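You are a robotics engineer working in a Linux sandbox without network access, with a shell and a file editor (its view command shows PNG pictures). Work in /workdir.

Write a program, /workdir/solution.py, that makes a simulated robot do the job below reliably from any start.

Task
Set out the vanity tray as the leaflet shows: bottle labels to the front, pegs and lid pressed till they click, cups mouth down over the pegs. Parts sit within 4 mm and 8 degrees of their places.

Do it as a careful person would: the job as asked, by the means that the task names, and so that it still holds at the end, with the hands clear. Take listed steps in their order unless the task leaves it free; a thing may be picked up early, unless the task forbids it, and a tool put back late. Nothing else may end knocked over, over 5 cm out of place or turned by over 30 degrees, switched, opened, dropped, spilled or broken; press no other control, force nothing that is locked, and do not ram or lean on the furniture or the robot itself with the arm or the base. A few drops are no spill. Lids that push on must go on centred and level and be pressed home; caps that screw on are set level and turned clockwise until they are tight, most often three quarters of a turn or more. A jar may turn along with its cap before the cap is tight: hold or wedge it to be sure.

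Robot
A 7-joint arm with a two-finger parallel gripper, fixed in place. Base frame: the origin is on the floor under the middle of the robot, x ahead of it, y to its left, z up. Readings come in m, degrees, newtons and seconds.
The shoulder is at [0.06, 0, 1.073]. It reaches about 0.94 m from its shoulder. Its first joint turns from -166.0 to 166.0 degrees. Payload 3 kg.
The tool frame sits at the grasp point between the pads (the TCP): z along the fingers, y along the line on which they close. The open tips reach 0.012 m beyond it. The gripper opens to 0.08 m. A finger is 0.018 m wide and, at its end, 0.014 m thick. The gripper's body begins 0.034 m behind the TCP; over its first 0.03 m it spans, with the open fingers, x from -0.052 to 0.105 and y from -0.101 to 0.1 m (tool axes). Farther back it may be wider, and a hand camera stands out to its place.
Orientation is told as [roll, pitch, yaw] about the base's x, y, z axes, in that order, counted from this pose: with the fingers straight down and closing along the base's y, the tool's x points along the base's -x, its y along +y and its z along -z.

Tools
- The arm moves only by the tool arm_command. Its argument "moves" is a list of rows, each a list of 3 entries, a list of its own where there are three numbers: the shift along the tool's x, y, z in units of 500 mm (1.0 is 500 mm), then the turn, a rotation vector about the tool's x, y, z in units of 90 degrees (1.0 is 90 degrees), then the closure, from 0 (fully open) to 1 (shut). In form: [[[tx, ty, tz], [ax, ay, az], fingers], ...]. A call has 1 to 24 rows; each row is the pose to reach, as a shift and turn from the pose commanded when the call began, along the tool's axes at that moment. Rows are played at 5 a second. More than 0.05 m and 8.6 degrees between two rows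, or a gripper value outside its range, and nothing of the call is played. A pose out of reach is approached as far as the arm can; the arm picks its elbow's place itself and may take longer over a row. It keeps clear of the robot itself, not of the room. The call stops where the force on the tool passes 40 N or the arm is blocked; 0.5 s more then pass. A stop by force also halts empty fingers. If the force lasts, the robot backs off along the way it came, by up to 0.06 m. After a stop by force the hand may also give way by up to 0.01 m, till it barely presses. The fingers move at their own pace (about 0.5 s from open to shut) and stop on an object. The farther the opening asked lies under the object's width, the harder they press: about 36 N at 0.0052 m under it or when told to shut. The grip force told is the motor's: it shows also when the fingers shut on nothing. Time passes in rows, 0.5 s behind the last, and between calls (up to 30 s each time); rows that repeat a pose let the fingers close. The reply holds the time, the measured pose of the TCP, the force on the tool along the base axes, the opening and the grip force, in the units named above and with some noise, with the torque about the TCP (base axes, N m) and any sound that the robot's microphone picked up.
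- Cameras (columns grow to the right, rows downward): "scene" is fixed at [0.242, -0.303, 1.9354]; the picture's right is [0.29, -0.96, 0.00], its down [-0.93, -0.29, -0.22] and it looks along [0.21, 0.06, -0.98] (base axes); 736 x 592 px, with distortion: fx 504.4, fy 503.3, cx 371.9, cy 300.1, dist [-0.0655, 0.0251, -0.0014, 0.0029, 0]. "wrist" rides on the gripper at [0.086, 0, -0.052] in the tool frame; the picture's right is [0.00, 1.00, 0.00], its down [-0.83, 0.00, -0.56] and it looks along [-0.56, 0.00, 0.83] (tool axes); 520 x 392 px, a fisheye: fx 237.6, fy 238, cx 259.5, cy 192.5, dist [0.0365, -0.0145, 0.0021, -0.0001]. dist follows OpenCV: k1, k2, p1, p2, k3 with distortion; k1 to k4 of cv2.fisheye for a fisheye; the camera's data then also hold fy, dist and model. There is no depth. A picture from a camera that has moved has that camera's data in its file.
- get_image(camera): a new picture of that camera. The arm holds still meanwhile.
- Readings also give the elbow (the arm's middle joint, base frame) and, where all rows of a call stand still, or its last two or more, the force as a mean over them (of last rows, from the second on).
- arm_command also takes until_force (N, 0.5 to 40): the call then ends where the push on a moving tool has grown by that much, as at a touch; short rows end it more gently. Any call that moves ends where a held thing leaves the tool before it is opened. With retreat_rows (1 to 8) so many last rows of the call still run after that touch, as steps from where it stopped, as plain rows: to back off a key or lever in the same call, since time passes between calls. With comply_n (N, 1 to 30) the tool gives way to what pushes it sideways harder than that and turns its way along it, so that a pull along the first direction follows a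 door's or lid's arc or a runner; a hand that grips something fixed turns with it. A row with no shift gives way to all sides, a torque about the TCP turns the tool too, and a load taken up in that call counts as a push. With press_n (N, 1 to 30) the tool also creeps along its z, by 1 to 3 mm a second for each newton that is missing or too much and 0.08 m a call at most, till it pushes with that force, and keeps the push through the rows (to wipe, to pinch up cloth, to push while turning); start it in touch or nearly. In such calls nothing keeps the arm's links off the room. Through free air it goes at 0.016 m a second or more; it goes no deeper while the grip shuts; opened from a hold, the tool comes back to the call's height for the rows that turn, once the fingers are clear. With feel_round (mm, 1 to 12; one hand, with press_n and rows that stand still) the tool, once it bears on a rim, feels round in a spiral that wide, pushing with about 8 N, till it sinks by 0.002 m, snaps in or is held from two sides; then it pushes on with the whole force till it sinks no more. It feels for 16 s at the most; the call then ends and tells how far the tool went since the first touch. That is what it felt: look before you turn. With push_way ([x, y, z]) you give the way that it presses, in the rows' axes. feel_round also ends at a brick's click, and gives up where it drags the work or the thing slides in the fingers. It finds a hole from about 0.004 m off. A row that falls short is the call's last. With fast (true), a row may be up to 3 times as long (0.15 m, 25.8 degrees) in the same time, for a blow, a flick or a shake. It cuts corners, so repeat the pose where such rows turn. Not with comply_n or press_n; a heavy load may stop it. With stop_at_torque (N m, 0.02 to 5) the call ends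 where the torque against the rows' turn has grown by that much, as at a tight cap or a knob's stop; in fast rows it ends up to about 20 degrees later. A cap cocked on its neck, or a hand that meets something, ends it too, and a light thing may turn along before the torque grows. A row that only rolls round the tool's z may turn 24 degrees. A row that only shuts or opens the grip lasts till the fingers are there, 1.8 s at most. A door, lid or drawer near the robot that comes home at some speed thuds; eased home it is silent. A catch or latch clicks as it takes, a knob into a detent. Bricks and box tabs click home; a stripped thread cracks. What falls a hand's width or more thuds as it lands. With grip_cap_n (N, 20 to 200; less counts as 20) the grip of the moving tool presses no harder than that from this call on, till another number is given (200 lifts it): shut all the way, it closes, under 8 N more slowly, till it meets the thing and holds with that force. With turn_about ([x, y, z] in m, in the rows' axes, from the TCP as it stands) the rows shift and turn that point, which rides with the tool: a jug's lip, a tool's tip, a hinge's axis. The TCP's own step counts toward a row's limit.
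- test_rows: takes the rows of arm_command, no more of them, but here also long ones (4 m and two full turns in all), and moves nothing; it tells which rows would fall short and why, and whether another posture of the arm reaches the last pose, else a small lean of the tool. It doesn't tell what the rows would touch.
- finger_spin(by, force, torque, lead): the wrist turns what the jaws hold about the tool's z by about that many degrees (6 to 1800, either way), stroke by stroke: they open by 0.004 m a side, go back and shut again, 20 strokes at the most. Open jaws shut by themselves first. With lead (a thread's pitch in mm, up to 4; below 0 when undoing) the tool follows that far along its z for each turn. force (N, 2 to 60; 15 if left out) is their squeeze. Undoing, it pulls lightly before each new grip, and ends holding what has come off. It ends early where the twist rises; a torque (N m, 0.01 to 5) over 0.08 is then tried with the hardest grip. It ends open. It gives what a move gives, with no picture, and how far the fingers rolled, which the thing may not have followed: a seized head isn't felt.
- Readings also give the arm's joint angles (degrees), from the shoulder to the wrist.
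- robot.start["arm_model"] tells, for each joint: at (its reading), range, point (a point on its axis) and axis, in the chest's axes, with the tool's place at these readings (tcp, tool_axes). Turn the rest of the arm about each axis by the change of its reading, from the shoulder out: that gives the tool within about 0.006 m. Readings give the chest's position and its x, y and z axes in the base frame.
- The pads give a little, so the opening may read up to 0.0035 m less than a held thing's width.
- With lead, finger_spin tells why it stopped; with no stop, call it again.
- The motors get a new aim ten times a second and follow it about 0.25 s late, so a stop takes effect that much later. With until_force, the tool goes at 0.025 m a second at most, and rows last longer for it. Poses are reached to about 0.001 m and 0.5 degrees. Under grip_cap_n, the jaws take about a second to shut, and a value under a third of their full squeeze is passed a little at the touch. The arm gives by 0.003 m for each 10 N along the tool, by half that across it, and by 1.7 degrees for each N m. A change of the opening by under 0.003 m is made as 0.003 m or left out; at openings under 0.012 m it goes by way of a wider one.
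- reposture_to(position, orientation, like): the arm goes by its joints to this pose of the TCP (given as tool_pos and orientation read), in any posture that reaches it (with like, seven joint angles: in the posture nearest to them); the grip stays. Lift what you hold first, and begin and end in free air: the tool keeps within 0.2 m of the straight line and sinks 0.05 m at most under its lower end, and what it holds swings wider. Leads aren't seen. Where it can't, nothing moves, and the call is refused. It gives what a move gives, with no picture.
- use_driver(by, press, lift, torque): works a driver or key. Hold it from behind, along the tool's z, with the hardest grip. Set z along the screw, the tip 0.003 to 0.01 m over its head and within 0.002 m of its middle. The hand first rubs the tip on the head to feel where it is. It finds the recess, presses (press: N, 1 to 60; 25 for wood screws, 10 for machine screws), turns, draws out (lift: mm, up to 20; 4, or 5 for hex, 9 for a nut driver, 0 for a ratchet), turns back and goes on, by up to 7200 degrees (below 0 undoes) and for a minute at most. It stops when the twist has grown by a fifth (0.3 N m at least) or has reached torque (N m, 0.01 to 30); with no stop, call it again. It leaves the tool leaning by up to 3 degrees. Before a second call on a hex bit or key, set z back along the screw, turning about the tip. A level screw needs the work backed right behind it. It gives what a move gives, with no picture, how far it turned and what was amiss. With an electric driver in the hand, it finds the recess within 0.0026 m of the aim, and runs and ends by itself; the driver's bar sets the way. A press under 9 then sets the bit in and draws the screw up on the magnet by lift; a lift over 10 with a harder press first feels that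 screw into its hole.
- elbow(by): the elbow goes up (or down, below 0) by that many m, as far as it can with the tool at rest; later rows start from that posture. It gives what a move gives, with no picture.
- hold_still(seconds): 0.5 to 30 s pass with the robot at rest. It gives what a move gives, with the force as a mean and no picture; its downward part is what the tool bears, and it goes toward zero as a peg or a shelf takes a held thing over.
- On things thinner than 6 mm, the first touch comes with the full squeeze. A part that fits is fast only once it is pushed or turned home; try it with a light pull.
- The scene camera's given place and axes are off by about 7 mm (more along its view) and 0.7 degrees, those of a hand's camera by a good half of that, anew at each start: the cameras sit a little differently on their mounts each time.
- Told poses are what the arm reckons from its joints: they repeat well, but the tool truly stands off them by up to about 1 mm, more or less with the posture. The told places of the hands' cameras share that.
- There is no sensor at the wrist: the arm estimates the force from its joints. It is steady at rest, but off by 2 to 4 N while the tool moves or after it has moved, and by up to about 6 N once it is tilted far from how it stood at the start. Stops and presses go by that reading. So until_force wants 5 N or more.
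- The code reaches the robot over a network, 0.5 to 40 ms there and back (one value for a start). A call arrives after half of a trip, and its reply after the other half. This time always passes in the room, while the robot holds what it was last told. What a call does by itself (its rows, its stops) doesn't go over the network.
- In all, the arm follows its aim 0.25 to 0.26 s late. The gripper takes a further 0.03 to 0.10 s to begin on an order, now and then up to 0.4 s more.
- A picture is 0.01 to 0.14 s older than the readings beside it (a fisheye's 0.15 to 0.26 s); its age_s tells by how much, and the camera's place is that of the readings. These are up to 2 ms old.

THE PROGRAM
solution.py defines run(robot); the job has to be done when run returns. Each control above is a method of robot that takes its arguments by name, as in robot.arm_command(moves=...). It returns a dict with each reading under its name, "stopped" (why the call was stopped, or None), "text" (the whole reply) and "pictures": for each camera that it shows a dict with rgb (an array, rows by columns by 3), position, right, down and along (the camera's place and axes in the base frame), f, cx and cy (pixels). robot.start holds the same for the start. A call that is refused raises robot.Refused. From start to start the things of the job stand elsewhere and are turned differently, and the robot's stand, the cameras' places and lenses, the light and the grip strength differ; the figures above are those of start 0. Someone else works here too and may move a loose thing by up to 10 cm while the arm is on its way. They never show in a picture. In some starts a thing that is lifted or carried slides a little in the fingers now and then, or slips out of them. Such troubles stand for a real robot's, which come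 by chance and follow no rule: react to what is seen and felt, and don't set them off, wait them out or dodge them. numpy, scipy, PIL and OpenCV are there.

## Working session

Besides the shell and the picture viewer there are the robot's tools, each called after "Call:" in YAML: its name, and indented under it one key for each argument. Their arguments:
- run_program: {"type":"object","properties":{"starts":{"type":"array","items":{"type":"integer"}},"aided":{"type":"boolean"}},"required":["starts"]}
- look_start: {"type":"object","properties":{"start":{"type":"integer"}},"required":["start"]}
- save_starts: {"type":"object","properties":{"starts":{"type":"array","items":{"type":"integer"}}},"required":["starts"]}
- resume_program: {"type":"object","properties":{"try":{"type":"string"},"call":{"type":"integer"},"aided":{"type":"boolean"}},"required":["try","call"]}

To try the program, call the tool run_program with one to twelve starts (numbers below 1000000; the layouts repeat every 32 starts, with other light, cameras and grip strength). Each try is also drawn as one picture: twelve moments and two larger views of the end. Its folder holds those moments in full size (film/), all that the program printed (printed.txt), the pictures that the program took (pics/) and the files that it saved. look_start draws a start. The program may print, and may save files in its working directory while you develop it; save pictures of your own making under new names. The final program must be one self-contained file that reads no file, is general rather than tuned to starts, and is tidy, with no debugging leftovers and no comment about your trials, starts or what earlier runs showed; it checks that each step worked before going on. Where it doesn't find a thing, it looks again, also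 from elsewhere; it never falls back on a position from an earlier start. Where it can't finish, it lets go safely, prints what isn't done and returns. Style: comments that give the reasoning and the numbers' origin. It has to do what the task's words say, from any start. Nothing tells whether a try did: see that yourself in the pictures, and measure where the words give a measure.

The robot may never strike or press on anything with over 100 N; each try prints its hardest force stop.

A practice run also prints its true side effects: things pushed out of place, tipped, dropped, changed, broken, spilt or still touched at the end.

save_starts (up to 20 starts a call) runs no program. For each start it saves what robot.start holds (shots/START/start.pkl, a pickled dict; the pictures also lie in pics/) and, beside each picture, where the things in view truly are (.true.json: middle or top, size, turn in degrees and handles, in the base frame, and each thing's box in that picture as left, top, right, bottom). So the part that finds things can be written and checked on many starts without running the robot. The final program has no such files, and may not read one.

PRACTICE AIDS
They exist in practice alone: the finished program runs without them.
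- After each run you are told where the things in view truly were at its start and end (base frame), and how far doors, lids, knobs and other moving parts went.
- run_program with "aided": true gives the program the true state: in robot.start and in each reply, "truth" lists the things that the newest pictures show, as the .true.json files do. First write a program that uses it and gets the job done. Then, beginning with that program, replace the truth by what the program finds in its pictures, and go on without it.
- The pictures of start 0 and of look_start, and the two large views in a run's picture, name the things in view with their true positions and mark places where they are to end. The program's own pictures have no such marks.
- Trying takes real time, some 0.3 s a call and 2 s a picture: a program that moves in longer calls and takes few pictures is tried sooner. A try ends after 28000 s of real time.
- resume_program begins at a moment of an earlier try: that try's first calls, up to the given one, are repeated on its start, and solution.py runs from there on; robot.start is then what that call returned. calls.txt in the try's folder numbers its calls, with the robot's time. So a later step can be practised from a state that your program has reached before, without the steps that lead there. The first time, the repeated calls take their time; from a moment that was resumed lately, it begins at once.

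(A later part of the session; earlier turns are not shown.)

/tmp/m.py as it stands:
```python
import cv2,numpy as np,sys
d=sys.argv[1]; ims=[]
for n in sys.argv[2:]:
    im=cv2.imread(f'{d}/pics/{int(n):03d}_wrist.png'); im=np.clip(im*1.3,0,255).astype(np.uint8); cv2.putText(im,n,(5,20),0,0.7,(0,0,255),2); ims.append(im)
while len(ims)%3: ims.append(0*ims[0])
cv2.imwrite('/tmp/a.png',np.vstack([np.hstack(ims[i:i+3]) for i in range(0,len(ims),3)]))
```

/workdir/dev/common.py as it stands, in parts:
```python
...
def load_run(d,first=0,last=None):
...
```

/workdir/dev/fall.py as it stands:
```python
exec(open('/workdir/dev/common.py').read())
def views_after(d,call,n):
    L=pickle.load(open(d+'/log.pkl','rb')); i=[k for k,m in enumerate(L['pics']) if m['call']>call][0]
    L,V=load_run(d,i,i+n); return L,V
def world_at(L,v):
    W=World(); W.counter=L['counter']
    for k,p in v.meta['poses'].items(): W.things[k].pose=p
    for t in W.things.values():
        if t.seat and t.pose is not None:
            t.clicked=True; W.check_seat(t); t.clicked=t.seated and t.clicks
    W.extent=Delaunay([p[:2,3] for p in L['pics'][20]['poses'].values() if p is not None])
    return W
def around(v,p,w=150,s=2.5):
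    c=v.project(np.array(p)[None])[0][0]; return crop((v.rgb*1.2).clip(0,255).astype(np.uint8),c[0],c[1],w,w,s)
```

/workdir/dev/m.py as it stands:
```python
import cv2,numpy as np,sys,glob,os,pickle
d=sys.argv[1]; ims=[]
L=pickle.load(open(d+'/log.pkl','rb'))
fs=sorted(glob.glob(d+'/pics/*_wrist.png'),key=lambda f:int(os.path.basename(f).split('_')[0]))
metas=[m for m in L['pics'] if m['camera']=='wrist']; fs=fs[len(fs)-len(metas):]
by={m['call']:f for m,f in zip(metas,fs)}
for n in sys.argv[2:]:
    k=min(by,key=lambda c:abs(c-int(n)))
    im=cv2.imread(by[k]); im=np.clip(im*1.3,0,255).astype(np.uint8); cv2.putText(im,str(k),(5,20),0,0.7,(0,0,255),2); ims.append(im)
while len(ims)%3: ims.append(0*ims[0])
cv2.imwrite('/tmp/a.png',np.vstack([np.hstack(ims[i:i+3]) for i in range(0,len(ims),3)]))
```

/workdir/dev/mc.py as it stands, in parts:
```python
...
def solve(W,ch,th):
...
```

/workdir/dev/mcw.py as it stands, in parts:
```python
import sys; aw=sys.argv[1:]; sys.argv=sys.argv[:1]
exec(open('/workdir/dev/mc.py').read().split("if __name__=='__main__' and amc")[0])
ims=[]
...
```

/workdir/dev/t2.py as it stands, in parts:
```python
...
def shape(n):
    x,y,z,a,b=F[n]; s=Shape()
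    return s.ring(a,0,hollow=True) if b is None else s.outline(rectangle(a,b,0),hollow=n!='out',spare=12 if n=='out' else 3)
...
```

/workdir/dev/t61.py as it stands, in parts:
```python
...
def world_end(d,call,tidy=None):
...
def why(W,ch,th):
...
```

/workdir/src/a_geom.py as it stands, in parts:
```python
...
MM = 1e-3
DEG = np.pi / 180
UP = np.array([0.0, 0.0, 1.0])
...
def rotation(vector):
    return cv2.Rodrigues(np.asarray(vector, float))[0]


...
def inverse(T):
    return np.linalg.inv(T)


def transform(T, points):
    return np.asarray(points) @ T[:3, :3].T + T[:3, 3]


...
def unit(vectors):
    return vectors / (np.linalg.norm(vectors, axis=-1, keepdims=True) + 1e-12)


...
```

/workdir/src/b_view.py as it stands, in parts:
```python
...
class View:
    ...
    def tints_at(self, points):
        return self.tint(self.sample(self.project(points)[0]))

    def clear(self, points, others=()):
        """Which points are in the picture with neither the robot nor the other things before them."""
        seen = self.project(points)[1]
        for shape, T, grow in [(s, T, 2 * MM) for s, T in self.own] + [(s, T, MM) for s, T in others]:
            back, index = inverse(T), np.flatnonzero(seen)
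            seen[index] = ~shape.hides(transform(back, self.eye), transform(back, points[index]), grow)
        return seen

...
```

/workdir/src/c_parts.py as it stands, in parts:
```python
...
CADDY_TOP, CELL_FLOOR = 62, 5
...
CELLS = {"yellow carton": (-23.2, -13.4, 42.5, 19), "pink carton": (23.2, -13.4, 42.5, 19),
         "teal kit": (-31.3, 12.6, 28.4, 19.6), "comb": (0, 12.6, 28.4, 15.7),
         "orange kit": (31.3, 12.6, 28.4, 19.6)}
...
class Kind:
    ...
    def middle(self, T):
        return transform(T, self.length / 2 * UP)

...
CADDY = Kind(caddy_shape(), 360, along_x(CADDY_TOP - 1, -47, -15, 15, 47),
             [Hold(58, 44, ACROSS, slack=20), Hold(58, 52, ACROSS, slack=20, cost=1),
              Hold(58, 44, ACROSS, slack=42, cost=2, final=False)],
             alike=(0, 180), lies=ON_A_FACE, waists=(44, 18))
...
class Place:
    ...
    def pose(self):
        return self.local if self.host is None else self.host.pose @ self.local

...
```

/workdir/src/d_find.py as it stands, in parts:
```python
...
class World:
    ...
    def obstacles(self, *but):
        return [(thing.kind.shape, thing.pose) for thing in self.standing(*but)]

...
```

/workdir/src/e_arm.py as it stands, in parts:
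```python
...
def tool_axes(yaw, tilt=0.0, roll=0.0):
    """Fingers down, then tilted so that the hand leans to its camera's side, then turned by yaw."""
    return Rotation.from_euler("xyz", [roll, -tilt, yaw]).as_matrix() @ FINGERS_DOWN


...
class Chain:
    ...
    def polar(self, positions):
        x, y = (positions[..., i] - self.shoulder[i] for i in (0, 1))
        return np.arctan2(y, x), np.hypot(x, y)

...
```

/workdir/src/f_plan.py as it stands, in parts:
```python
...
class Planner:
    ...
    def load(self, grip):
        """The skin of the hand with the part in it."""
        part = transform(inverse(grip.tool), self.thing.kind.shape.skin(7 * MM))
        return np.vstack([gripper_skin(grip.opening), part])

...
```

```bash
cd /workdir && python3 - <<'E'
import glob,re,collections
C=collections.Counter(); N=collections.Counter()
for d in sorted(glob.glob('runs/0[23]*')):
    try: ls=open(d+'/notes.txt').read().split('\n')
    except Exception: continue
    forced=False; cur=None; out=[]
    for l in ls:
        m=re.match(r'(\w[\w ]*?) (seat|ASIDE) cost',l)
        if m: cur=m[1]
        if l.startswith('  closed'): N[cur]+=1
        if 'DROPPED' in l: forced=True
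        if l.startswith('TROUBLE') and 'slipped' in l:
            if not forced: C[cur]+=1; out.append(cur)
            else: N[cur]-=1
            forced=False
    print(d[5:],out,end='; ')
print(); print({k:(C[k],N[k]) for k in N})
E
for r in 80 66; do awk '/^left cup/{f=1} f{print; c++} c>22{exit}' runs/035_start$r/notes.txt | grep -v "search" | cut -c1-170; done
```

```text
020_start32 []; 021_start1 []; 021_start32 []; 021_start4 []; 021_start5 []; 022_start33 []; 022_start36 []; 022_start6 []; 022_start8 []; 023_start33 []; 023_start6 []; 024_start12 ['lid']; 024_start13 []; 024_start14 []; 024_start15 ['soap', 'shampoo']; 025_start16 ['orange kit']; 025_start17 []; 026_start2 ['right cup', 'sign']; 026_start3 []; 026_start7 ['soap']; 026_start9 ['conditioner']; 027_start35 []; 028_start10 []; 028_start11 ['teal kit', 'teal kit']; 030_start19 []; 030_start20 []; 030_start21 ['soap', 'body lotion', 'body lotion']; 031_start4 []; 031_start5 ['shower gel']; 032_start6 []; 032_start8 []; 033_start12 ['dispenser', 'body lotion']; 033_start13 []; 034_start64 []; 034_start65 []; 034_start66 ['caddy']; 034_start67 []; 034_start73 ['conditioner']; 034_start74 ['teal kit', 'dish', 'soap', 'conditioner', 'shower gel', 'body lotion']; 034_start75 []; 034_start78 ['caddy']; 034_start79 ['right peg', 'right peg']; 034_start80 ['body lotion']; 034_start81 []; 034_start83 []; 035_start66 ['dish']; 035_start73 []; 035_start78 []; 035_start80 ['left peg', 'soap']; 035_start96 ['shampoo']; 035_start97 []; 
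{None: (0, 1), 'left peg': (1, 50), 'right peg': (2, 53), 'left cup': (0, 46), 'right cup': (1, 49), 'jar': (0, 50), 'lid': (1, 56), 'caddy': (2, 49), 'yellow carton': (0, 46), 'pink carton': (0, 46), 'orange kit': (1, 46), 'comb': (0, 42), 'teal kit': (3, 49), 'dispenser': (1, 46), 'dish': (2, 57), 'soap': (5, 75), 'shampoo': (2, 72), 'conditioner': (3, 63), 'shower gel': (2, 52), 'body lotion': (5, 68), 'sign': (1, 45)}
left cup seat cost 0.8 w 59 [-15.  16.] call 230
   review leaflet 0.18 at 0.28 232
  latest 0.35
  hover 0.41 [ 0.4 -1.2 -0.2] 0.0
   STOPPED stopped in row 2: the held thing left the tool; the commanded pose is  call 237
  closed w55.4 f2.2 s0.84 r0.84 [-1.6 -0.2 -0.5]
   at [0.7319, 0.2688, 0.9113]
   STOPPED DROPPED in row 4: the held thing left the tool call 242
TROUBLE the left cup slipped out of the fingers 243
   relocate left cup there 0.04
   relocate left cup 0.57 [125.8 -76.2  36.2] 97
   relocate left cup there 0.04
   relocate left cup 0.46 [125.9 -75.5  36.3] 97
left cup seat cost 3.6 w 59 [180. -32.] call 76
  latest 0.58
  hover 0.66 [-0.   0.2 -0.1] 0.0
  closed w55.4 f2.0 s0.74 r0.93 [ 2.3 -0.1 -0.6]
   at [0.8034, 0.1261, 0.9127]
   STOPPED DROPPED in row 4: the held thing left the tool call 89
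TROUBLE the left cup slipped out of the fingers 90
   relocate left cup there 0.08
   relocate left cup 0.41 [116.8 -62.   36.2] 96
   relocate left cup there 0.07
   relocate left cup 0.56 [126.4 -63.6  36.2] 96
   ends [np.float32(248.82762), np.float32(107.69354)]
   TRUTH left cup [0.838, -0.098, 0.782] tilt 0 yaw -164.0 [0.74, 0.825] err [133.4 145.7 -10.5] lean 96
```

```bash
cd /workdir && cat dev/t61.py dev/mc.py; cat tmp/mcA.txt | tail -40; grep -n "no way\|TRUTH caddy\|^caddy\|TRUTH left cup" runs/035_start{80,66,97}/notes.txt | cut -c1-200
```

```text
# why is there no way?  RUN CALL NAME
import sys; args=sys.argv[1:]; sys.argv=sys.argv[:1]
exec(open('/workdir/dev/t14.py').read())
def world_end(d,call,tidy=None):
    L=pickle.load(open('/workdir/runs/'+d+'/log.pkl','rb'))
    later=[p for p in L['pics'] if p['call']>call]
    poses=later[0]['poses'] if later else {k:v[0] for k,v in L['end'].items()}
    W=World(); W.counter=L['counter']
    for k,p in poses.items(): W.things[k].pose=p
    W.extent=Delaunay([p[:2,3] for p in L['pics'][15]['poses'].values() if p is not None])
    for t in W.things.values():
        if t.name==tidy: tidy=None
        if t.seat and tidy: t.pose=W.seats(t)[0].pose
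        if t.seat and t.pose is not None: t.clicked=True; W.check_seat(t); t.clicked=t.seated and t.clicks
    return W,FakeArm(Chain(L['start']))
def why(W,ch,th):
    P=Planner(ch,W,th); g=P.grips
    print(th.name,'polar',np.round(ch.chain.polar(th.pose[:3,3]),2),'axis vs bearing',round(wrap(np.arctan2(th.pose[1,2],th.pose[0,2])-ch.chain.polar(th.pose[:3,3])[0])/DEG),'grips',len(g),'feasible',np.isfinite(P.taking).sum())
    tools=np.array([th.pose@x.tool for x in g]); 
    if not len(g): return
    j,r=ch.chain.solve(tools); m=[P.terrain.margin(carried(tools[i:i+1],gripper_skin(g[i].opening)))[0] for i in range(len(g))]
    w=P.terrain.headroom(ch.chain.wrist_points(j),8)>4*MM
    print(' reached',r.sum(),'margin',(np.array(m)>0).sum(),'wrist',(w&r).sum())
    print(' ',[(round(tool_angles(T)[1]/DEG),round(np.degrees(np.arcsin(-T[:3,2]@th.pose[:3,2]))),round(x.tool[2,3]*1000),round(c,1)) for T,x,c in zip(tools,g,P.taking) if np.isfinite(c)][::3])
    return P
def chain_of(W,ch,th):
    out=[]
    for k in range(10):
        m=next_move(ch,W,th)
        if m.grip is None: out.append('NONE'); break
        t=lambda P:round(tool_angles(P@m.grip.tool)[1]/DEG)
        out.append('%s%s %.1f (%d>%d)'%('' if m.thing is th else m.thing.name+' ',('TURN' if m.grip.opening else 'SHOVE') if m.shove else 'seat' if m.place.host else 'lay' if lying(m.place.pose) else 'stand',m.cost,t(m.thing.pose),t(m.place.pose)))
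        m.thing.pose=m.place.pose; m.thing.seated=False; m.thing.host=None; ch.after(m) if not m.shove else ch.go(pose((0.55,0,1.05),tool_axes(0)))
        if m.place.host: break
    return '; '.join(out)
if __name__=='__main__' and args:
    for name in args[2:]:
        W,ch=world_end(args[0],int(args[1]),name); th=W.things[name]
        P=why(W,ch,th); print('  ->',chain_of(W,ch,th))
# Monte Carlo of fallen parts: SEED COUNT   or   -s id id ...
import sys; amc=sys.argv[1:]; sys.argv=sys.argv[:1]
import os; os.environ['OMP_NUM_THREADS']='1'
exec(open('/workdir/dev/t61.py').read().split("if __name__")[0])
cv2.setNumThreads(1)
def layouts():
    f='/workdir/tmp/layouts.pkl'
    if not os.path.exists(f):
        out={}
        for d in sorted(glob.glob('/workdir/runs/0[23]*_start*')):
            try: L=pickle.load(open(d+'/log.pkl','rb'))
            except Exception: continue
            if L.get('base') or len(L['pics'])<17: continue
            p=L['pics'][15]['poses']
            if all(v is not None for v in p.values()): out[int(d.split('start')[1])%32]=(p,L['counter'],{k:v for k,v in L['start'].items() if k!='truth'})
        pickle.dump(out,open(f,'wb'))
    return pickle.load(open(f,'rb'))
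LAY=layouts()
def case(seed):
    rng=np.random.default_rng(seed); n=rng.choice(sorted(LAY)); poses,counter,start=LAY[n]
    W=World(); W.counter=counter
    for k,T in poses.items(): W.things[k].pose=T
    for t in W.things.values():
        if t.home: t.host=W.things[t.home[0]]
    c=np.vstack([transform(T,s.corners()) for s,T in W.obstacles()]); W.extent=Delaunay(c[c[:,2]<counter+5*MM,:2]); ch=FakeArm(Chain(start))
    th=rng.choice([t for t in W.things.values() if t.kind.lies]); kind=th.kind
    for t in W.things.values():
        if t is th: break
        if t.seat: t.pose=W.seats(t)[0].pose; t.seated=True; t.clicked=t.clicks; t.host=W.things[t.seat[0]]
    a,b=th.pose[:3,3],W.seats(th)[0].pose[:3,3]; share=min(max(rng.choice([2,2,3,3,3,4,4,5,5,6,8,12])-3,0)*0.04/np.linalg.norm(b-a),1)
    p=a+share*(b-a); terrain=W.terrain(th); th.host=None
    for k in range(300):
        q=p[:2]+rng.normal(0,0.025+0.0002*k,2); lie=kind.lies[0]
        for level in (0,TRAY_TOP):
            T=upright(*q,counter,rng.uniform(0,7))@kind.resting(*lie,level)
            if terrain.headroom(transform(T,kind.shape.skin(7*MM)),2)>-1.5*MM and terrain.bears(kind,T): th.pose=T; th.turns=(0,180) if kind is SIGN else th.turns; return n,W,ch,th
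    return n,W,ch,None
def solve(W,ch,th):
    out=[]
    for k in range(9):
        m=next_move(ch,W,th)
        if m.grip is None: out.append('NONE'); break
        out.append('%s%s %.0f'%('' if m.thing is th else m.thing.name+('! ' if m.thing.seated else ' '),('TURN' if m.grip.opening else 'PUSH') if m.shove else 'seat' if m.place.host else 'lay' if lying(m.place.pose) else 'stand',m.cost))
        W.put(m.thing,m.place.pose); m.thing.seated=False; m.thing.host=None; ch.after(m) if not m.shove else ch.go(pose((0.55,0,1.05),tool_axes(0)))
        if m.thing.kind is LID and not lying(m.thing.pose): m.thing.pose=upright(*m.thing.pose[:2,3],W.counter)
        if m.place.host: break
    else: out.append('NONE(long)')
    return '; '.join(out)
if __name__=='__main__' and amc:
    for seed in (map(int,amc[1:]) if amc[0]=='-s' else range(int(amc[0]),int(amc[0])+int(amc[1]))):
        t0=time.time(); n,W,ch,th=case(seed)
        if th is None: continue
        at=(1000*transform(inverse(W.tray.pose),th.kind.middle(th.pose))).round().astype(int); r=ch.chain.polar(th.kind.middle(th.pose))[1]
        print(seed,'L%d'%n,th.name,at.tolist(),'r%.2f'%r,'->',solve(W,ch,th),'%.0fs'%(time.time()-t0),flush=True)
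1060 L1 sign [-348, -144, 2] r0.53 -> TURN 21; NONE 5s
1061 L21 teal kit [-464, 54, 8] r0.73 -> seat 5 2s
1062 L17 teal kit [-331, 99, 8] r0.54 -> seat 4 1s
1063 L8 sign [-466, -232, 2] r0.42 -> NONE 3s
1064 L17 jar [203, -217, 24] r0.55 -> stand 7; seat 0 3s
1065 L20 sign [-477, -202, 2] r0.49 -> NONE 3s
1066 L21 yellow carton [-530, -118, 8] r0.62 -> lay 8; stand 3; seat 0 5s
1067 L1 body lotion [-74, -171, 14] r0.44 -> stand 7; seat 2 2s
1068 L1 conditioner [-32, -52, 34] r0.57 -> lay 6; stand 4; seat 2 5s
1069 L11 sign [-363, -246, 2] r0.31 -> NONE 3s
1070 L2 jar [174, -77, 44] r0.68 -> lay 6; stand 2; seat 0 6s
1071 L15 jar [463, -108, 24] r0.70 -> stand 7; seat 0 3s
1072 L16 orange kit [-324, -7, 8] r0.63 -> lay 10; seat 3 5s
1073 L9 lid [34, -8, 35] r0.57 -> TURN 9; NONE 4s
1074 L11 sign [-507, -263, 2] r0.39 -> NONE 3s
1075 L19 conditioner [-112, -211, 14] r0.40 -> stand 6; seat 2 2s
1076 L9 caddy [-104, 11, 49] r0.57 -> lay 7; stand 1; seat 0 7s
1077 L15 body lotion [63, -89, 34] r0.45 -> NONE 3s
1078 L19 body lotion [74, -31, 34] r0.61 -> TURN 10; NONE 11s
1079 L2 body lotion [-37, -228, 14] r0.43 -> stand 4; seat 2 2s
1080 L12 body lotion [-1, -84, 34] r0.61 -> NONE 4s
1081 L12 pink carton [-119, -55, 28] r0.61 -> orange kit stand 4; stand 11; seat 0 6s
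1082 L12 dispenser [-561, -79, 29] r0.68 -> stand 3; seat 0 2s
1083 L10 yellow carton [-463, -184, 8] r0.59 -> lay 10; stand 3; seat 0 5s
1084 L4 shower gel [6, -56, 34] r0.55 -> lay 15; stand 6; seat 2 5s
1085 L11 shower gel [297, -178, 14] r0.60 -> stand 4; seat 2 3s
1086 L15 shower gel [353, -223, 14] r0.54 -> stand 4; seat 2 2s
1087 L10 pink carton [-287, 163, 8] r0.81 -> stand 6; seat 0 1s
1088 L2 comb [-475, 48, 6] r0.63 -> lay 14; stand 12; seat 4 6s
1089 L3 right peg [273, 27, 8] r0.67 -> lay 5; seat 3 8s
1090 L6 dispenser [-506, -28, 29] r0.54 -> stand 3; seat 0 2s
1091 L12 right peg [404, -168, 28] r0.79 -> NONE 5s
1092 L21 left peg [353, -38, 8] r0.77 -> left cup stand 0; right cup stand 0; lay 10; seat 7 29s
1093 L19 shampoo [50, -236, 14] r0.41 -> shower gel stand 0; lay 6; stand 2; seat 1 8s
1094 L14 shampoo [-49, -68, 34] r0.54 -> lay 8; stand 2; seat 0 4s
1095 L0 pink carton [55, -172, 8] r0.44 -> stand 13; seat 0 1s
1096 L11 sign [-336, -108, 2] r0.42 -> NONE 4s
1097 L1 pink carton [-486, -115, 8] r0.62 -> NONE 4s
1098 L10 orange kit [-287, 27, 8] r0.68 -> lay 5; seat 3 6s
1099 L4 right peg [347, -126, 8] r0.70 -> right cup stand 0; lay 4; seat 3 18s
runs/035_start80/notes.txt:150:   TRUTH left cup [0.445, 0.546, 0.782] tilt 0 yaw -13.0 [0.74, 0.825] err [ 452.5 -369.8  -12. ] lean 97
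runs/035_start80/notes.txt:151:   TRUTH left cup [0.896, 0.178, 0.77] tilt 95 yaw -130.0 [0.723, 0.817] err [ 1.5 -1.8 -0. ] lean 97
runs/035_start80/notes.txt:152:TROUBLE no way left cup
runs/035_start80/notes.txt:191:caddy seat cost 0.3 w 58 [137.  -0.] call 365
runs/035_start80/notes.txt:202:   TRUTH caddy [0.355, 0.467, 0.771] tilt 0 yaw 108.0 [0.74, 0.802] err [-0.1 -0.2 -0.5] lean 0
runs/035_start80/notes.txt:203:caddy seat cost 0.6 w 58 [108.   8.] call 382
runs/035_start80/notes.txt:230:   TRUTH caddy [0.375, 0.466, 0.781] tilt 28 yaw 75.0 [0.74, 0.822] err [-2.1  0.  -1.7] lean 127
runs/035_start80/notes.txt:231:TROUBLE no way caddy
runs/035_start80/notes.txt:451:TROUBLE no way left cup
runs/035_start80/notes.txt:452:TROUBLE no way caddy
runs/035_start80/notes.txt:453:TROUBLE no way left cup
runs/035_start80/notes.txt:454:TROUBLE no way caddy
runs/035_start66/notes.txt:62:   TRUTH left cup [0.838, -0.098, 0.782] tilt 0 yaw -164.0 [0.74, 0.825] err [133.4 145.7 -10.5] lean 96
runs/035_start66/notes.txt:63:   TRUTH left cup [0.973, 0.046, 0.77] tilt 95 yaw -116.0 [0.717, 0.823] err [-1.6  1.7  1.5] lean 96
runs/035_start66/notes.txt:64:TROUBLE no way left cup
runs/035_start66/notes.txt:104:caddy seat cost 0.0 w 58 [44. -0.] call 190
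runs/035_start66/notes.txt:115:   TRUTH caddy [0.399, 0.281, 0.771] tilt 0 yaw 41.0 [0.74, 0.802] err [-0.6  0.8 -0.7] lean 0
runs/035_start66/notes.txt:116:caddy seat cost 0.3 w 58 [41. -8.] call 206
runs/035_start66/notes.txt:129:   TRUTH caddy [0.507, 0.286, 0.791] tilt 0 yaw 3.0 [0.76, 0.822] err [-0.4  1.2 -0.6] lean 0
runs/035_start66/notes.txt:130:caddy seat cost 0.0 w 58 [-177.   -0.] call 223
runs/035_start66/notes.txt:301:TROUBLE no way left cup
runs/035_start66/notes.txt:302:TROUBLE no way left cup
runs/035_start97/notes.txt:62:   TRUTH left cup [0.743, 0.099, 0.782] tilt 0 yaw -3.0 [0.74, 0.825] err [71.9 72.5 -8.3] lean 95
runs/035_start97/notes.txt:63:   TRUTH left cup [0.816, 0.17, 0.77] tilt 95 yaw 65.0 [0.723, 0.817] err [-1.1  1.5  3.7] lean 95
runs/035_start97/notes.txt:142:caddy ASIDE cost 10.1 w 58 [-42. -40.] call 317
runs/035_start97/notes.txt:153:   TRUTH caddy [0.269, 0.489, 0.771] tilt 0 yaw -41.0 [0.74, 0.802] err [ 1.  -0.1 -1.1] lean 0
runs/035_start97/notes.txt:154:caddy ASIDE cost 7.3 w 58 [139. -16.] call 334
runs/035_start97/notes.txt:181:   TRUTH caddy [0.307, 0.448, 0.781] tilt 24 yaw -33.0 [0.74, 0.822] err [-0.5  0.6 -3.5] lean 23
runs/035_start97/notes.txt:182:caddy seat cost 5.4 w 58 [-40. -14.] call 376
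runs/035_start97/notes.txt:206:   TRUTH caddy [0.299, 0.449, 0.78] tilt 28 yaw -30.0 [0.74, 0.821] err [-0.1  0.4 -1.4] lean 25
runs/035_start97/notes.txt:207:caddy ASIDE cost 5.9 w 58 [-37. -14.] call 418
runs/035_start97/notes.txt:231:   TRUTH caddy [0.306, 0.459, 0.781] tilt 58 yaw -41.0 [0.739, 0.822] err [ 0.3  0.8 -4.2] lean 119
runs/035_start97/notes.txt:232:TROUBLE no way caddy
runs/035_start97/notes.txt:391:TROUBLE no way caddy
runs/035_start97/notes.txt:392:TROUBLE no way caddy
```

```bash
cd /workdir && cat dev/m2.py; sed -n 203,231p runs/035_start80/notes.txt | cut -c1-150;  sed -n 154,232p runs/035_start97/notes.txt | grep -v search | cut -c1-150; python3 - <<'E'
import pickle
for r,a,b in (('80',382,440),('97',334,470)):
    L=pickle.load(open('runs/035_start%s/log.pkl'%r,'rb')); print([m['call'] for m in L['pics'] if a<m['call']<b])
E
```

```text
# RUN NAME calls...: zoomed overlays of a thing, with the pose known next
import sys; args=sys.argv[1:]; sys.argv=sys.argv[:1]
exec(open('/workdir/dev/common.py').read())
L,views=load_run('runs/'+args[0]); th=make_things()[args[1]]; ims=[]
for n in args[2:]:
    n,_,m=n.partition(':')
    v=min(views,key=lambda v:abs(v.meta['call']-int(n))); w=min(views,key=lambda v:abs(v.meta['call']-int(m or n)))
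    T=w.meta['poses'][args[1]]; c=v.project(th.kind.middle(T)[None])[0][0]
    s=v.focal[0]*th.kind.length*1.3/np.linalg.norm(v.eye-T[:3,3])*2
    im=overlay(v,[(th.kind.shape,T)],s=400/s,box=(c[0],c[1],s,s)); cv2.putText(im,str(v.meta['call']),(5,20),0,0.7,(255,0,0),2); ims.append(im)
mont(ims,4,'/tmp/a.png')
caddy seat cost 0.6 w 58 [108.   8.] call 382
  latest 0.24
  hover 0.42 [-0.3  0.9  0.1] 0.1
  alike 449 449 393 0
  closed w57.7 f30.5 s0.51 r0.58 [-0.8 -0.1  0.1]
   at [0.4215, 0.4584, 0.8407]
   STOPPED DROPPED in row 5: the held thing left the tool call 391
TROUBLE the caddy slipped out of the fingers 391
   relocate caddy there 0.03
   search caddy 0.00 1 0.25
   search caddy 0.03 2 0.21
   search caddy 0.06 6 0.08
   search caddy 0.09 24 0.35
   search free 0.35
   relocate caddy 0.35 [-33.6   2.9  11.4] 26
   relocate caddy there 0.04
   search caddy 0.00 1 0.27
   search caddy 0.03 2 0.16
   search caddy 0.06 6 0.14
   search caddy 0.09 24 0.49
   search free 0.44
   relocate caddy 0.49 [-25.1   0.4  58.8] 127
   search caddy 0.00 1 0.28
   search caddy 0.03 2 0.25
   search caddy 0.06 6 0.13
   afar 0.28
   ends [np.float32(417.8667), np.float32(445.49298)]
   TRUTH caddy [0.375, 0.466, 0.781] tilt 28 yaw 75.0 [0.74, 0.822] err [-2.1  0.  -1.7] lean 127
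TROUBLE no way caddy
caddy ASIDE cost 7.3 w 58 [139. -16.] call 334
  latest 0.57
  hover 0.61 [-0.6  0.3  0.2] 0.0
  alike 477 477 381 0
  closed w58.0 f42.8 s0.75 r0.71 [-0.1  0.3  0.1]
   at [0.3167, 0.4807, 1.0096]
   HEARD thud call 343
   STOPPED DROPPED in row 6: the held thing left the tool call 343
TROUBLE the caddy slipped out of the fingers 343
   relocate caddy there 0.07
   relocate caddy 0.39 [-29.5  -0.7   8.2] 21
   relocate caddy there 0.08
   relocate caddy 0.40 [-30.4  -2.1   9.7] 23
   afar 0.20
   TRUTH caddy [0.307, 0.448, 0.781] tilt 24 yaw -33.0 [0.74, 0.822] err [-0.5  0.6 -3.5] lean 23
caddy seat cost 5.4 w 58 [-40. -14.] call 376
  latest 0.66
  hover 0.63 [ 1.8 -1.2  1. ] 0.3
  alike 448 448 369 0
   STOPPED stopped in row 2: the force on the tool passed its limit at 54 N (the  call 384
TROUBLE the fingers did not close on the caddy 384
   relocate caddy there 0.31
   relocate caddy 0.31 [-14.5  -6.8  40.6] 125
   relocate caddy there 0.28
   relocate caddy 0.36 [-9.6  1.2  0.5] 25
   afar 0.24
   TRUTH caddy [0.299, 0.449, 0.78] tilt 28 yaw -30.0 [0.74, 0.821] err [-0.1  0.4 -1.4] lean 25
caddy ASIDE cost 5.9 w 58 [-37. -14.] call 418
  latest 0.58
  hover 0.58 [ 0.4 -1.9  0.2] 0.4
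  alike 442 442 368 0
TROUBLE the fingers did not close on the caddy 425
   relocate caddy there 0.12
   relocate caddy 0.63 [31.  44.2 42. ] 119
   relocate caddy there 0.09
   relocate caddy 0.37 [31.6 43.9 41.1] 119
   afar 0.14
   ends [np.float32(506.04813), np.float32(636.7166)]
   TRUTH caddy [0.306, 0.459, 0.781] tilt 58 yaw -41.0 [0.739, 0.822] err [ 0.3  0.8 -4.2] lean 119
TROUBLE no way caddy
[384, 386, 390, 395, 398, 400, 403, 406, 408, 410, 413, 416, 418, 421, 424, 427, 429, 433, 436, 438]
[336, 338, 342, 347, 350, 352, 355, 358, 360, 362, 365, 368, 370, 373, 376, 379, 381, 388, 391, 393, 396, 400, 402, 405, 407, 410, 412, 415, 418, 420, 422, 430, 433, 435, 438, 441, 443, 446, 448, 451, 453, 456, 459, 463, 465, 469]
```

```bash
cd /workdir && python3 dev/m2.py 035_start80 caddy 395:436 398:436 400:436 403:436 && cp /tmp/a.png /tmp/b.png && python3 dev/m2.py 035_start97 caddy 347:376 350:376 379:381 381:388 420:422 422:430 430:463 433:463 && python3 -c "
import cv2,numpy as np
a,b=cv2.imread('/tmp/a.png'),cv2.imread('/tmp/b.png'); w=max(a.shape[1],b.shape[1]); p=lambda x:np.pad(x,((0,0),(0,w-x.shape[1]),(0,0)))
cv2.imwrite('/tmp/a.png',np.vstack([p(b),p(a)]))"
```

```text
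(no output)
```

View /tmp/a.png

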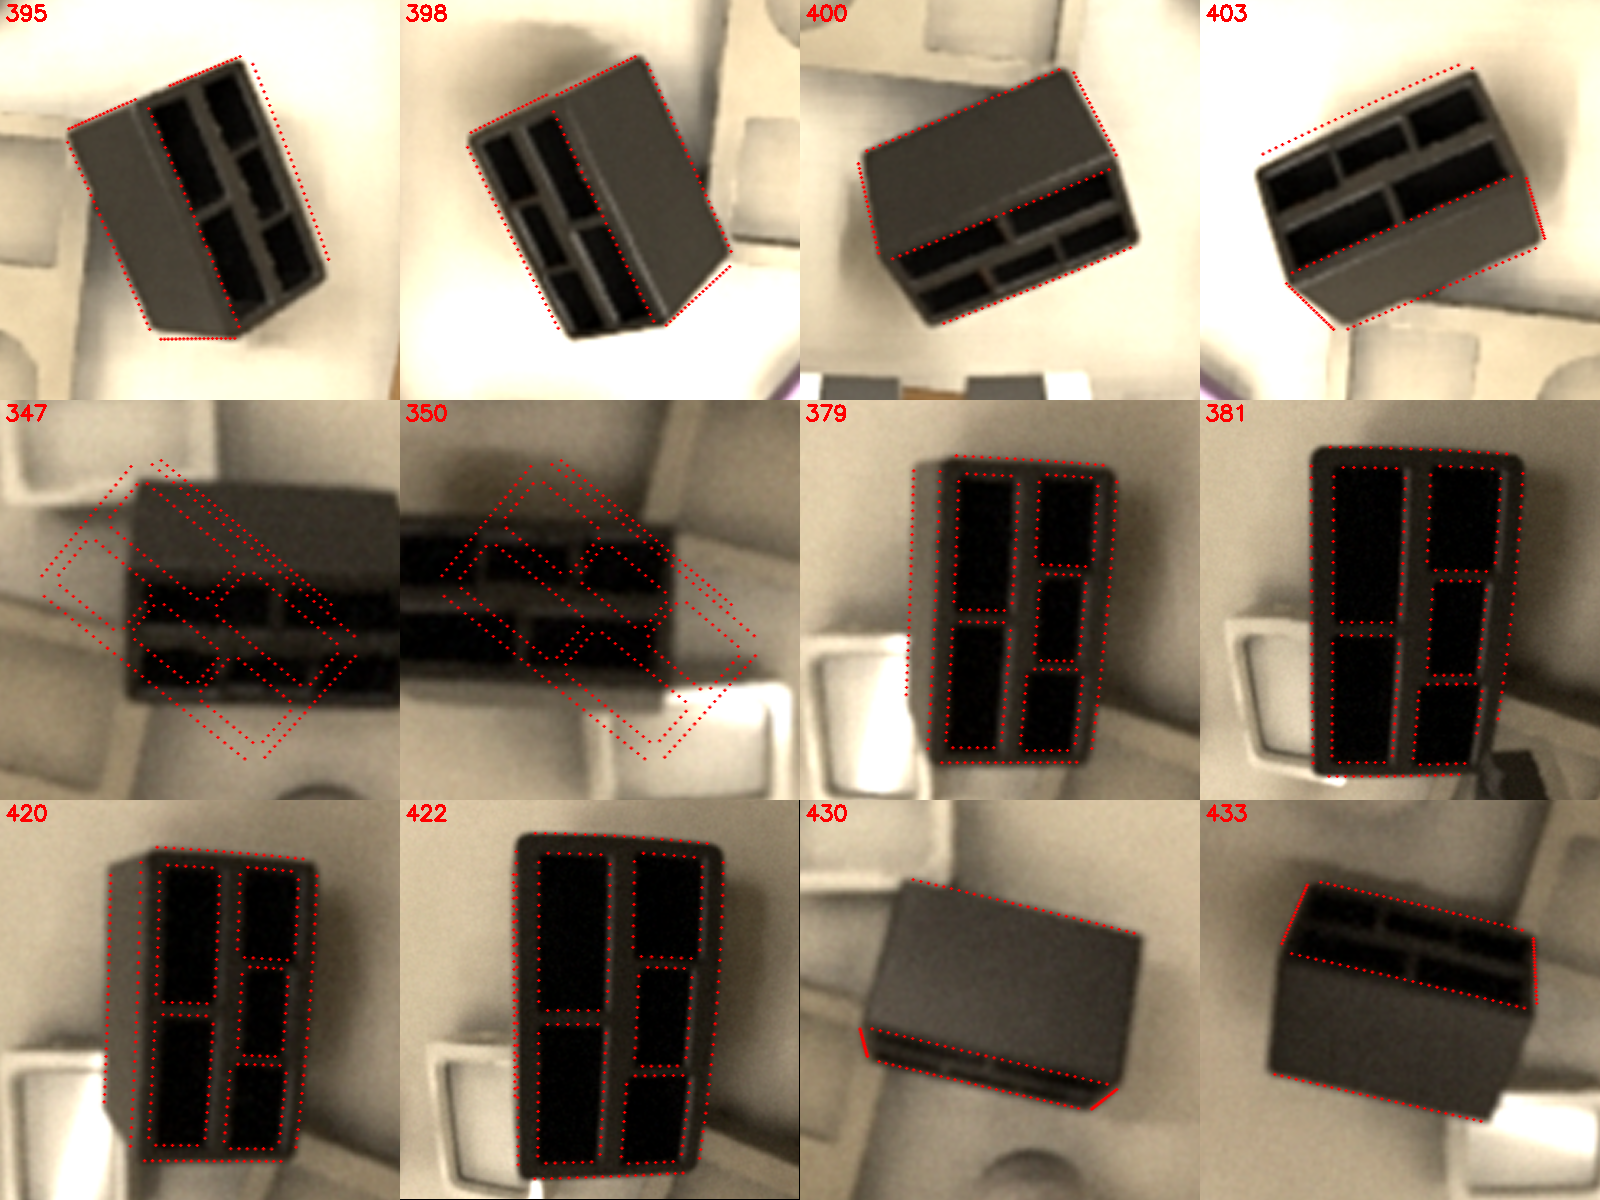

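```bash
cd /workdir && python3 - <<'E'
import pickle,numpy as np
np.set_printoptions(precision=3,suppress=True,linewidth=200)
L=pickle.load(open('runs/035_start97/log.pkl','rb'))
for i in list(range(380,387))+list(range(421,428)):
    n,kw,o=L['calls'][i]
    print(i+1,n,len(kw.get('moves',[])),{k:v for k,v in kw.items() if k!='moves'},o.get('tool_pos'),o.get('orientation'),o.get('ft_force'),o.get('width'),o.get('gripper_force'),o.get('stopped'))
for m in L['pics']:
    if m['call'] in (381,422): print(m['poses']['caddy'],m['poses']['dish'][:3,3],[t for t in m['truth'] if 'caddy' in t['name'] or 'dish' in t['name']])
E
cat src/a_geom.py | sed -n 1,120p
```

```text
381 get_image 0 {'camera': 'wrist'} None None None None None None
382 arm_command 2 {} [0.33, 0.4457, 0.8688] [-23.4, 12.6, -39.2] [-0.5, 0.5, -1.1] 0.0704 0.1 None
383 arm_command 18 {'until_force': 8} [0.3297, 0.4457, 0.8041] [-23.4, 12.6, -39.3] [-0.9, 1.3, 0.0] 0.0704 0.1 None
384 arm_command 2 {'grip_cap_n': 200} [0.3266, 0.442, 0.8241] [-24.9, 12.0, -40.2] [-3.6, -6.2, 6.7] 0.0099 42.4 stopped in row 2: the force on the tool passed its limit at 54 N (the readings are from after the stop); the commanded pose is now the measured one
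385 arm_command 2 {} [0.3262, 0.4415, 0.824] [-25.1, 11.8, -40.1] [-1.4, 0.4, -2.0] 0.018 0.0 None
386 arm_command 8 {} [0.3259, 0.4408, 0.959] [-23.8, 12.2, -39.5] [-0.8, -0.2, -2.8] 0.0184 0.0 None
387 arm_command 20 {} [0.3079, 0.4473, 1.0294] [0.0, 21.9, 61.0] [1.0, -0.2, -0.2] 0.0184 0.0 None
422 get_image 0 {'camera': 'wrist'} None None None None None None
423 arm_command 2 {} [0.3422, 0.4381, 0.8708] [-27.9, 14.0, -37.2] [-1.5, 0.9, -1.3] 0.0699 0.1 None
424 arm_command 18 {'until_force': 8} [0.3416, 0.4382, 0.8023] [-27.9, 14.0, -37.2] [1.5, 1.3, -2.4] 0.0699 0.0 None
425 arm_command 2 {'grip_cap_n': 200} [0.3421, 0.4387, 0.8082] [-28.8, 13.8, -37.5] [-1.7, -1.6, 10.8] 0.0437 42.0 None
426 arm_command 2 {} [0.3434, 0.4396, 0.811] [-29.0, 13.8, -37.6] [-0.9, 1.3, -2.5] 0.0517 0.1 None
427 arm_command 9 {} [0.3397, 0.4362, 0.9512] [-27.9, 13.8, -37.4] [-0.4, 1.8, -2.4] 0.0517 0.1 None
428 arm_command 20 {} [0.2998, 0.4492, 1.0294] [0.1, 22.1, 62.0] [-0.4, 0.9, -1.4] 0.0517 0.1 None
[[ 0.834  0.512  0.206  0.3  ]
 [-0.552  0.762  0.339  0.438]
 [ 0.017 -0.397  0.918  0.749]
 [ 0.     0.     0.     1.   ]] [0.328 0.368 0.74 ] [{'name': 'amenity caddy', 'centre': [0.307, 0.448, 0.781], 'size': [0.1, 0.058, 0.062], 'yaw': -33.0, 'tilt': 24, 'foot_top_z': [0.74, 0.822]}, {'name': 'china soap dish', 'centre': [0.327, 0.367, 0.751], 'size': [0.082, 0.056, 0.022], 'yaw': -27.0, 'tilt': 0, 'foot_top_z': [0.74, 0.762]}]
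[[ 0.861  0.462  0.211  0.292]
 [-0.508  0.78   0.365  0.438]
 [ 0.004 -0.422  0.907  0.751]
 [ 0.     0.     0.     1.   ]] [0.328 0.368 0.74 ] [{'name': 'amenity caddy', 'centre': [0.299, 0.449, 0.78], 'size': [0.1, 0.058, 0.062], 'yaw': -30.0, 'tilt': 28, 'foot_top_z': [0.74, 0.821]}, {'name': 'china soap dish', 'centre': [0.327, 0.366, 0.751], 'size': [0.082, 0.056, 0.022], 'yaw': -27.0, 'tilt': 0, 'foot_top_z': [0.74, 0.762]}]
"""Sets out the vanity tray as its leaflet shows.

The hand's camera is first calibrated on the tray. Each part is then found by laying a model of its
edges on pictures from several sides. In the leaflet's order, each is taken with the grip that leaves
the hand most room, measured again in the fingers, and lowered into its seat by touch; pegs and lid
are pressed till they click. Every step is checked by a picture or a reading. What has been moved, or
has slipped out of the fingers, is sought anew and picked up however it lies.
"""

from dataclasses import dataclass
from functools import cache, cached_property
from itertools import product

import cv2
import numpy as np
from scipy.ndimage import gaussian_filter1d, grey_closing
from scipy.spatial import ConvexHull, Delaunay
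from scipy.spatial.transform import Rotation

MM = 1e-3
DEG = np.pi / 180
UP = np.array([0.0, 0.0, 1.0])


# ----------------------------------------------------------------------------------------------
# Poses, as 4 x 4 matrices
# ----------------------------------------------------------------------------------------------

def pose(position=(0, 0, 0), axes=None):
    T = np.eye(4)
    T[:3, 3] = position
    if axes is not None:
        T[:3, :3] = axes
    return T


def rotation(vector):
    return cv2.Rodrigues(np.asarray(vector, float))[0]


def upright(x, y, z, yaw=0.0):
    return pose((x, y, z), rotation((0, 0, yaw)))


def inverse(T):
    return np.linalg.inv(T)


def transform(T, points):
    return np.asarray(points) @ T[:3, :3].T + T[:3, 3]


def shifted(T, shift):
    return pose(T[:3, 3] + shift, T[:3, :3])


def stepped(step):
    """The pose that a shift and a rotation vector (six numbers) lead to."""
    return pose(step[:3], rotation(step[3:6]))


def nudged(T, step):
    """T after a small shift and turn in the base's axes, about its own origin."""
    return pose(T[:3, 3] + step[:3], rotation(step[3:6]) @ T[:3, :3])


def between(A, B, share):
    """The pose so far along the straight way from A to B."""
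    turn = Rotation.from_matrix(A[:3, :3].T @ B[:3, :3]).as_rotvec()
    return pose(A[:3, 3] + share * (B[:3, 3] - A[:3, 3]), A[:3, :3] @ rotation(share * turn))


def yaw_of(T):
    return np.arctan2(T[1, 0] - T[0, 1], T[0, 0] + T[1, 1])


def lean_of(T):
    return np.arccos(np.clip(T[2, 2], -1, 1))


def lying(T):
    return lean_of(T) > 45 * DEG


def wrap(angle, period=2 * np.pi):
    return (angle + period / 2) % period - period / 2


def unit(vectors):
    return vectors / (np.linalg.norm(vectors, axis=-1, keepdims=True) + 1e-12)


def gap(A, B):
    """Distance and angle between two poses."""
    turn = Rotation.from_matrix(A[:3, :3].T @ B[:3, :3])
    return np.linalg.norm(A[:3, 3] - B[:3, 3]), turn.magnitude()


# ----------------------------------------------------------------------------------------------
# Shapes: convex solids (what hides and what collides) and edges (what a picture shows)
# ----------------------------------------------------------------------------------------------

def circle(radius, z, x=0.0, y=0.0, sides=32):
    angle = np.arange(sides) * 2 * np.pi / sides
    return np.stack([x + radius * np.cos(angle), y + radius * np.sin(angle), np.full(sides, z)], 1)


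def rectangle(length, width, z, x=0.0, y=0.0):
    signs = np.array([[-1, -1, 0], [1, -1, 0], [1, 1, 0], [-1, 1, 0]])
    return signs * [length / 2, width / 2, 0] + [x, y, z]


class Shape:
    """A thing's form. It is built in millimetres and kept in metres, with z up from its foot."""

    def __init__(self):
        self.solids = []                # (corners, face planes) of each convex piece ...
        self.pockets = []               # ... and of each one that is cut out of them
        self.points = np.zeros((0, 3))  # samples on its fixed edges ...
        self.tangents = np.zeros((0, 3))
```

```bash
cd /workdir && cat > dev/t74.py <<'E'
# caddy: brightness at its cells and at the same places of its other faces
import sys; args=sys.argv[1:]
exec(open('/workdir/dev/fall.py').read())
note=lambda *a:None
cells=np.array([(x,y,CADDY_TOP) for x,y,*_ in CELLS.values()])*MM
mid=pose(CADDY.length/2*UP)
for d in args:
    L,V=load_run(d,0,15); W=world_at(L,type('v',(),{'meta':L['pics'][15]})); th=W.things['caddy']; oth=W.obstacles(th); out=[]
    for k in range(4):
        T=th.pose@mid@pose(axes=rotation((k*np.pi/2,0,0)))@inverse(mid); P=transform(T,cells); b=[]
        for v in V:
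            if unit(v.eye-P[0])@T[:3,2]>0.3: b+=list(v.tints_at(P[v.clear(P,oth)])[:,2])
        out.append(np.percentile(b,[10,50,90]).round(2) if b else None)
    print(d[5:],*out)
E
python3 dev/t74.py runs/034_start* runs/035_start9*
```

```text
034_start64 [-3.16 -2.92 -2.61] [-1.56 -1.49 -1.38] None None
034_start65 [-3.12 -2.93 -2.75] None None [-1.83 -1.71 -1.61]
034_start66 [-3.16 -2.98 -2.65] [-1.63 -1.45 -1.35] None [-1.33 -1.32 -1.3 ]
034_start67 [-3.07 -2.95 -2.62] [-1.67 -1.6  -1.48] None None
034_start73 [-3.24 -2.84 -2.23] [-1.57 -1.46 -1.25] None None
034_start74 [-3.09 -2.99 -2.85] [-1.77 -1.67 -1.59] None None
034_start75 [-3.21 -3.05 -2.68] [-1.58 -1.46 -1.4 ] None [-1.82 -1.75 -1.47]
034_start78 [-3.34 -3.13 -2.67] [-1.78 -1.66 -1.37] None [-1.47 -1.35 -1.24]
034_start79 [-3.23 -2.99 -2.73] [-1.76 -1.59 -1.25] None [-1.73 -1.66 -1.58]
034_start80 [-3.5  -3.08 -2.78] [-1.67 -1.54 -1.41] None None
034_start81 [-3.31 -3.08 -2.91] [-1.63 -1.53 -1.11] None None
034_start83 [-3.31 -2.97 -2.67] [-1.75 -1.63 -1.49] None [-1.44 -1.42 -1.22]
035_start96 [-3.32 -3.05 -2.66] [-1.59 -1.49 -1.38] None None
035_start97 [-3.11 -2.97 -2.77] None None [-1.76 -1.7  -1.54]
```

```bash
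cd /workdir && cat > /tmp/r.py <<'E'
import sys; sys.argv=sys.argv[:1]
exec(open('/workdir/dev/t61.py').read().split("if __name__")[0])
for d,c in (('035_start80',300),('035_start66',120)):
    W,ch=world_end(d,c,'left cup'); th=W.things['left cup']; why(W,ch,th)
for tilt in (0,10,15,20,25,30,40,50,60):
    rs=np.arange(0.6,1.1,0.005); T=np.array([pose((0.06+r,0,0.775),tool_axes(np.pi,tilt*DEG)) for r in rs]); j,ok=ch.chain.solve(T)
    print(tilt,rs[ok].max().round(3),rs[ok&(j[:,3]>45*DEG)].max().round(3))
E
python3 /tmp/r.py
```

```text
left cup polar [0.24 0.82] axis vs bearing -37 grips 6 feasible 0
 reached 0 margin 6 wrist 0
  []
left cup polar [0.07 0.87] axis vs bearing -25 grips 47 feasible 0
 reached 0 margin 47 wrist 0
  []
0 0.8 0.79
10 0.765 0.755
15 0.745 0.735
20 0.725 0.715
25 0.705 0.695
30 0.685 0.675
40 0.645 0.635
50 0.61 0.6Traceback (most recent call last):
  File "/tmp/r.py", line 7, in <module>
    print(tilt,rs[ok].max().round(3),rs[ok&(j[:,3]>45*DEG)].max().round(3))
               ~~~~~~~~~~^^
    return umr_maximum(a, axis, None, out, keepdims, initial, where)
ValueError: zero-size array to reduction operation maximum which has no identity
```

```bash
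cd /workdir && sed -i 's/tool_axes(np.pi,tilt\*DEG)/tool_axes(np.pi,-tilt*DEG)/' /tmp/r.py && cat >> /tmp/r.py <<'E'
print(transform(inverse(W.tray.pose),th.kind.middle(th.pose)), ch.chain.polar(th.kind.middle(th.pose)))
E
python3 /tmp/r.py; python3 dev/m.py runs/035_start66 94 97 100 103 2>&1 | tail -1
```

```text
left cup polar [0.24 0.82] axis vs bearing -37 grips 6 feasible 0
 reached 0 margin 6 wrist 0
  []
left cup polar [0.07 0.87] axis vs bearing -25 grips 47 feasible 0
 reached 0 margin 47 wrist 0
  []
0 0.8 0.79
10 0.83 0.82
15 0.845 0.835
20 0.855 0.85
25 0.87 0.86
30 0.875 0.87
40 0.89 0.88
50 0.895 0.885
60 0.885 0.875
[0.3034 0.116  0.032 ] (np.float64(0.05218691118856721), np.float64(0.912852401464844))
```

```bash
cd /workdir && grep -h -A14 "TROUBLE the \(left\|right\) cup slipped" runs/0[23]*/notes.txt | grep -E "TROUBLE the|relocate .* cup -?[0-9]" | cut -c1-100 | awk '/TROUBLE/{printf "\n"; next} {printf "%s |", $0}'; echo
python3 - <<'E'
s=open('/workdir/dev/mc.py').read()
s=s.replace("th=rng.choice([t for t in W.things.values() if t.kind.lies]);","th=rng.choice([t for t in W.things.values() if t.kind.lies and os.environ.get('ONLY','') in t.name]);")
s=s.replace("rng.normal(0,0.025+0.0002*k,2)","rng.normal(0,float(os.environ.get('SIG',0.025))+0.0002*k,2)")
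open('/workdir/dev/mc.py','w').write(s)
E
(ONLY=cup SIG=0.07 timeout 280 python3 dev/mc.py 2000 40 > tmp/cupA1.txt &  ONLY=cup SIG=0.07 timeout 280 python3 dev/mc.py 2040 40 > tmp/cupA2.txt; wait); cat tmp/cupA?.txt | wc -l; grep -h NONE tmp/cupA?.txt
```

```text
   relocate right cup 0.54 [-76.1 -92.7   0. ] 0 |
   relocate right cup 0.72 [   1.9 -176.2    0.2] 0 |
   relocate left cup 0.67 [12.2 12.2 -0.2] 0 |
   relocate right cup 0.59 [ 70.6 -85.9  20.2] 0 |
   relocate left cup 0.69 [  86.5 -104.2   34.7] 95 |
   relocate right cup 0.56 [-17.4 -69.7  22. ] 0 |
   relocate left cup 0.41 [116.8 -62.   36.2] 96 |   relocate left cup 0.56 [126.4 -63.6  36.2] 96 |
   relocate left cup 0.63 [127.3 -77.   36.3] 95 |   relocate left cup 0.69 [127.1 -76.7  36.3] 95 |
   relocate left cup 0.77 [ 55.2 -34.3  -0.3] 0 |
   relocate left cup 0.57 [125.8 -76.2  36.2] 97 |   relocate left cup 0.46 [125.9 -75.5  36.3] 97 |
   relocate left cup 0.62 [ 12.4 -80.1  -0. ] 0 |
   relocate left cup 0.64 [ 94.5 -99.2  36.2] 97 |   relocate left cup 0.65 [ 91.6 -96.7  38.1] 95 |
79
2001 L0 left cup [421, 214, 31] r0.98 -> NONE 10s
2004 L14 right cup [332, 131, 31] r0.91 -> NONE 12s
2008 L14 right cup [320, 119, 31] r0.89 -> NONE 10s
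2011 L14 right cup [390, 106, 31] r0.93 -> NONE 12s
2014 L7 right cup [181, 98, 51] r0.85 -> NONE 7s
2017 L8 right cup [448, 82, 31] r0.85 -> NONE 8s
2018 L6 left cup [448, 128, 31] r0.95 -> NONE 11s
2022 L14 left cup [428, -4, 31] r0.88 -> NONE 10s
2031 L12 left cup [262, 39, 31] r0.84 -> NONE 10s
2033 L19 left cup [279, 131, 31] r0.84 -> NONE 10s
2035 L6 left cup [389, 71, 31] r0.87 -> NONE 12s
2047 L6 left cup [419, 102, 31] r0.91 -> NONE 11s
2049 L2 left cup [282, 111, 31] r0.89 -> NONE 11s
2054 L14 right cup [437, 100, 31] r0.96 -> NONE 12s
2068 L14 right cup [356, 58, 31] r0.87 -> NONE 15s
2069 L7 left cup [295, 57, 31] r0.88 -> NONE 13s
```

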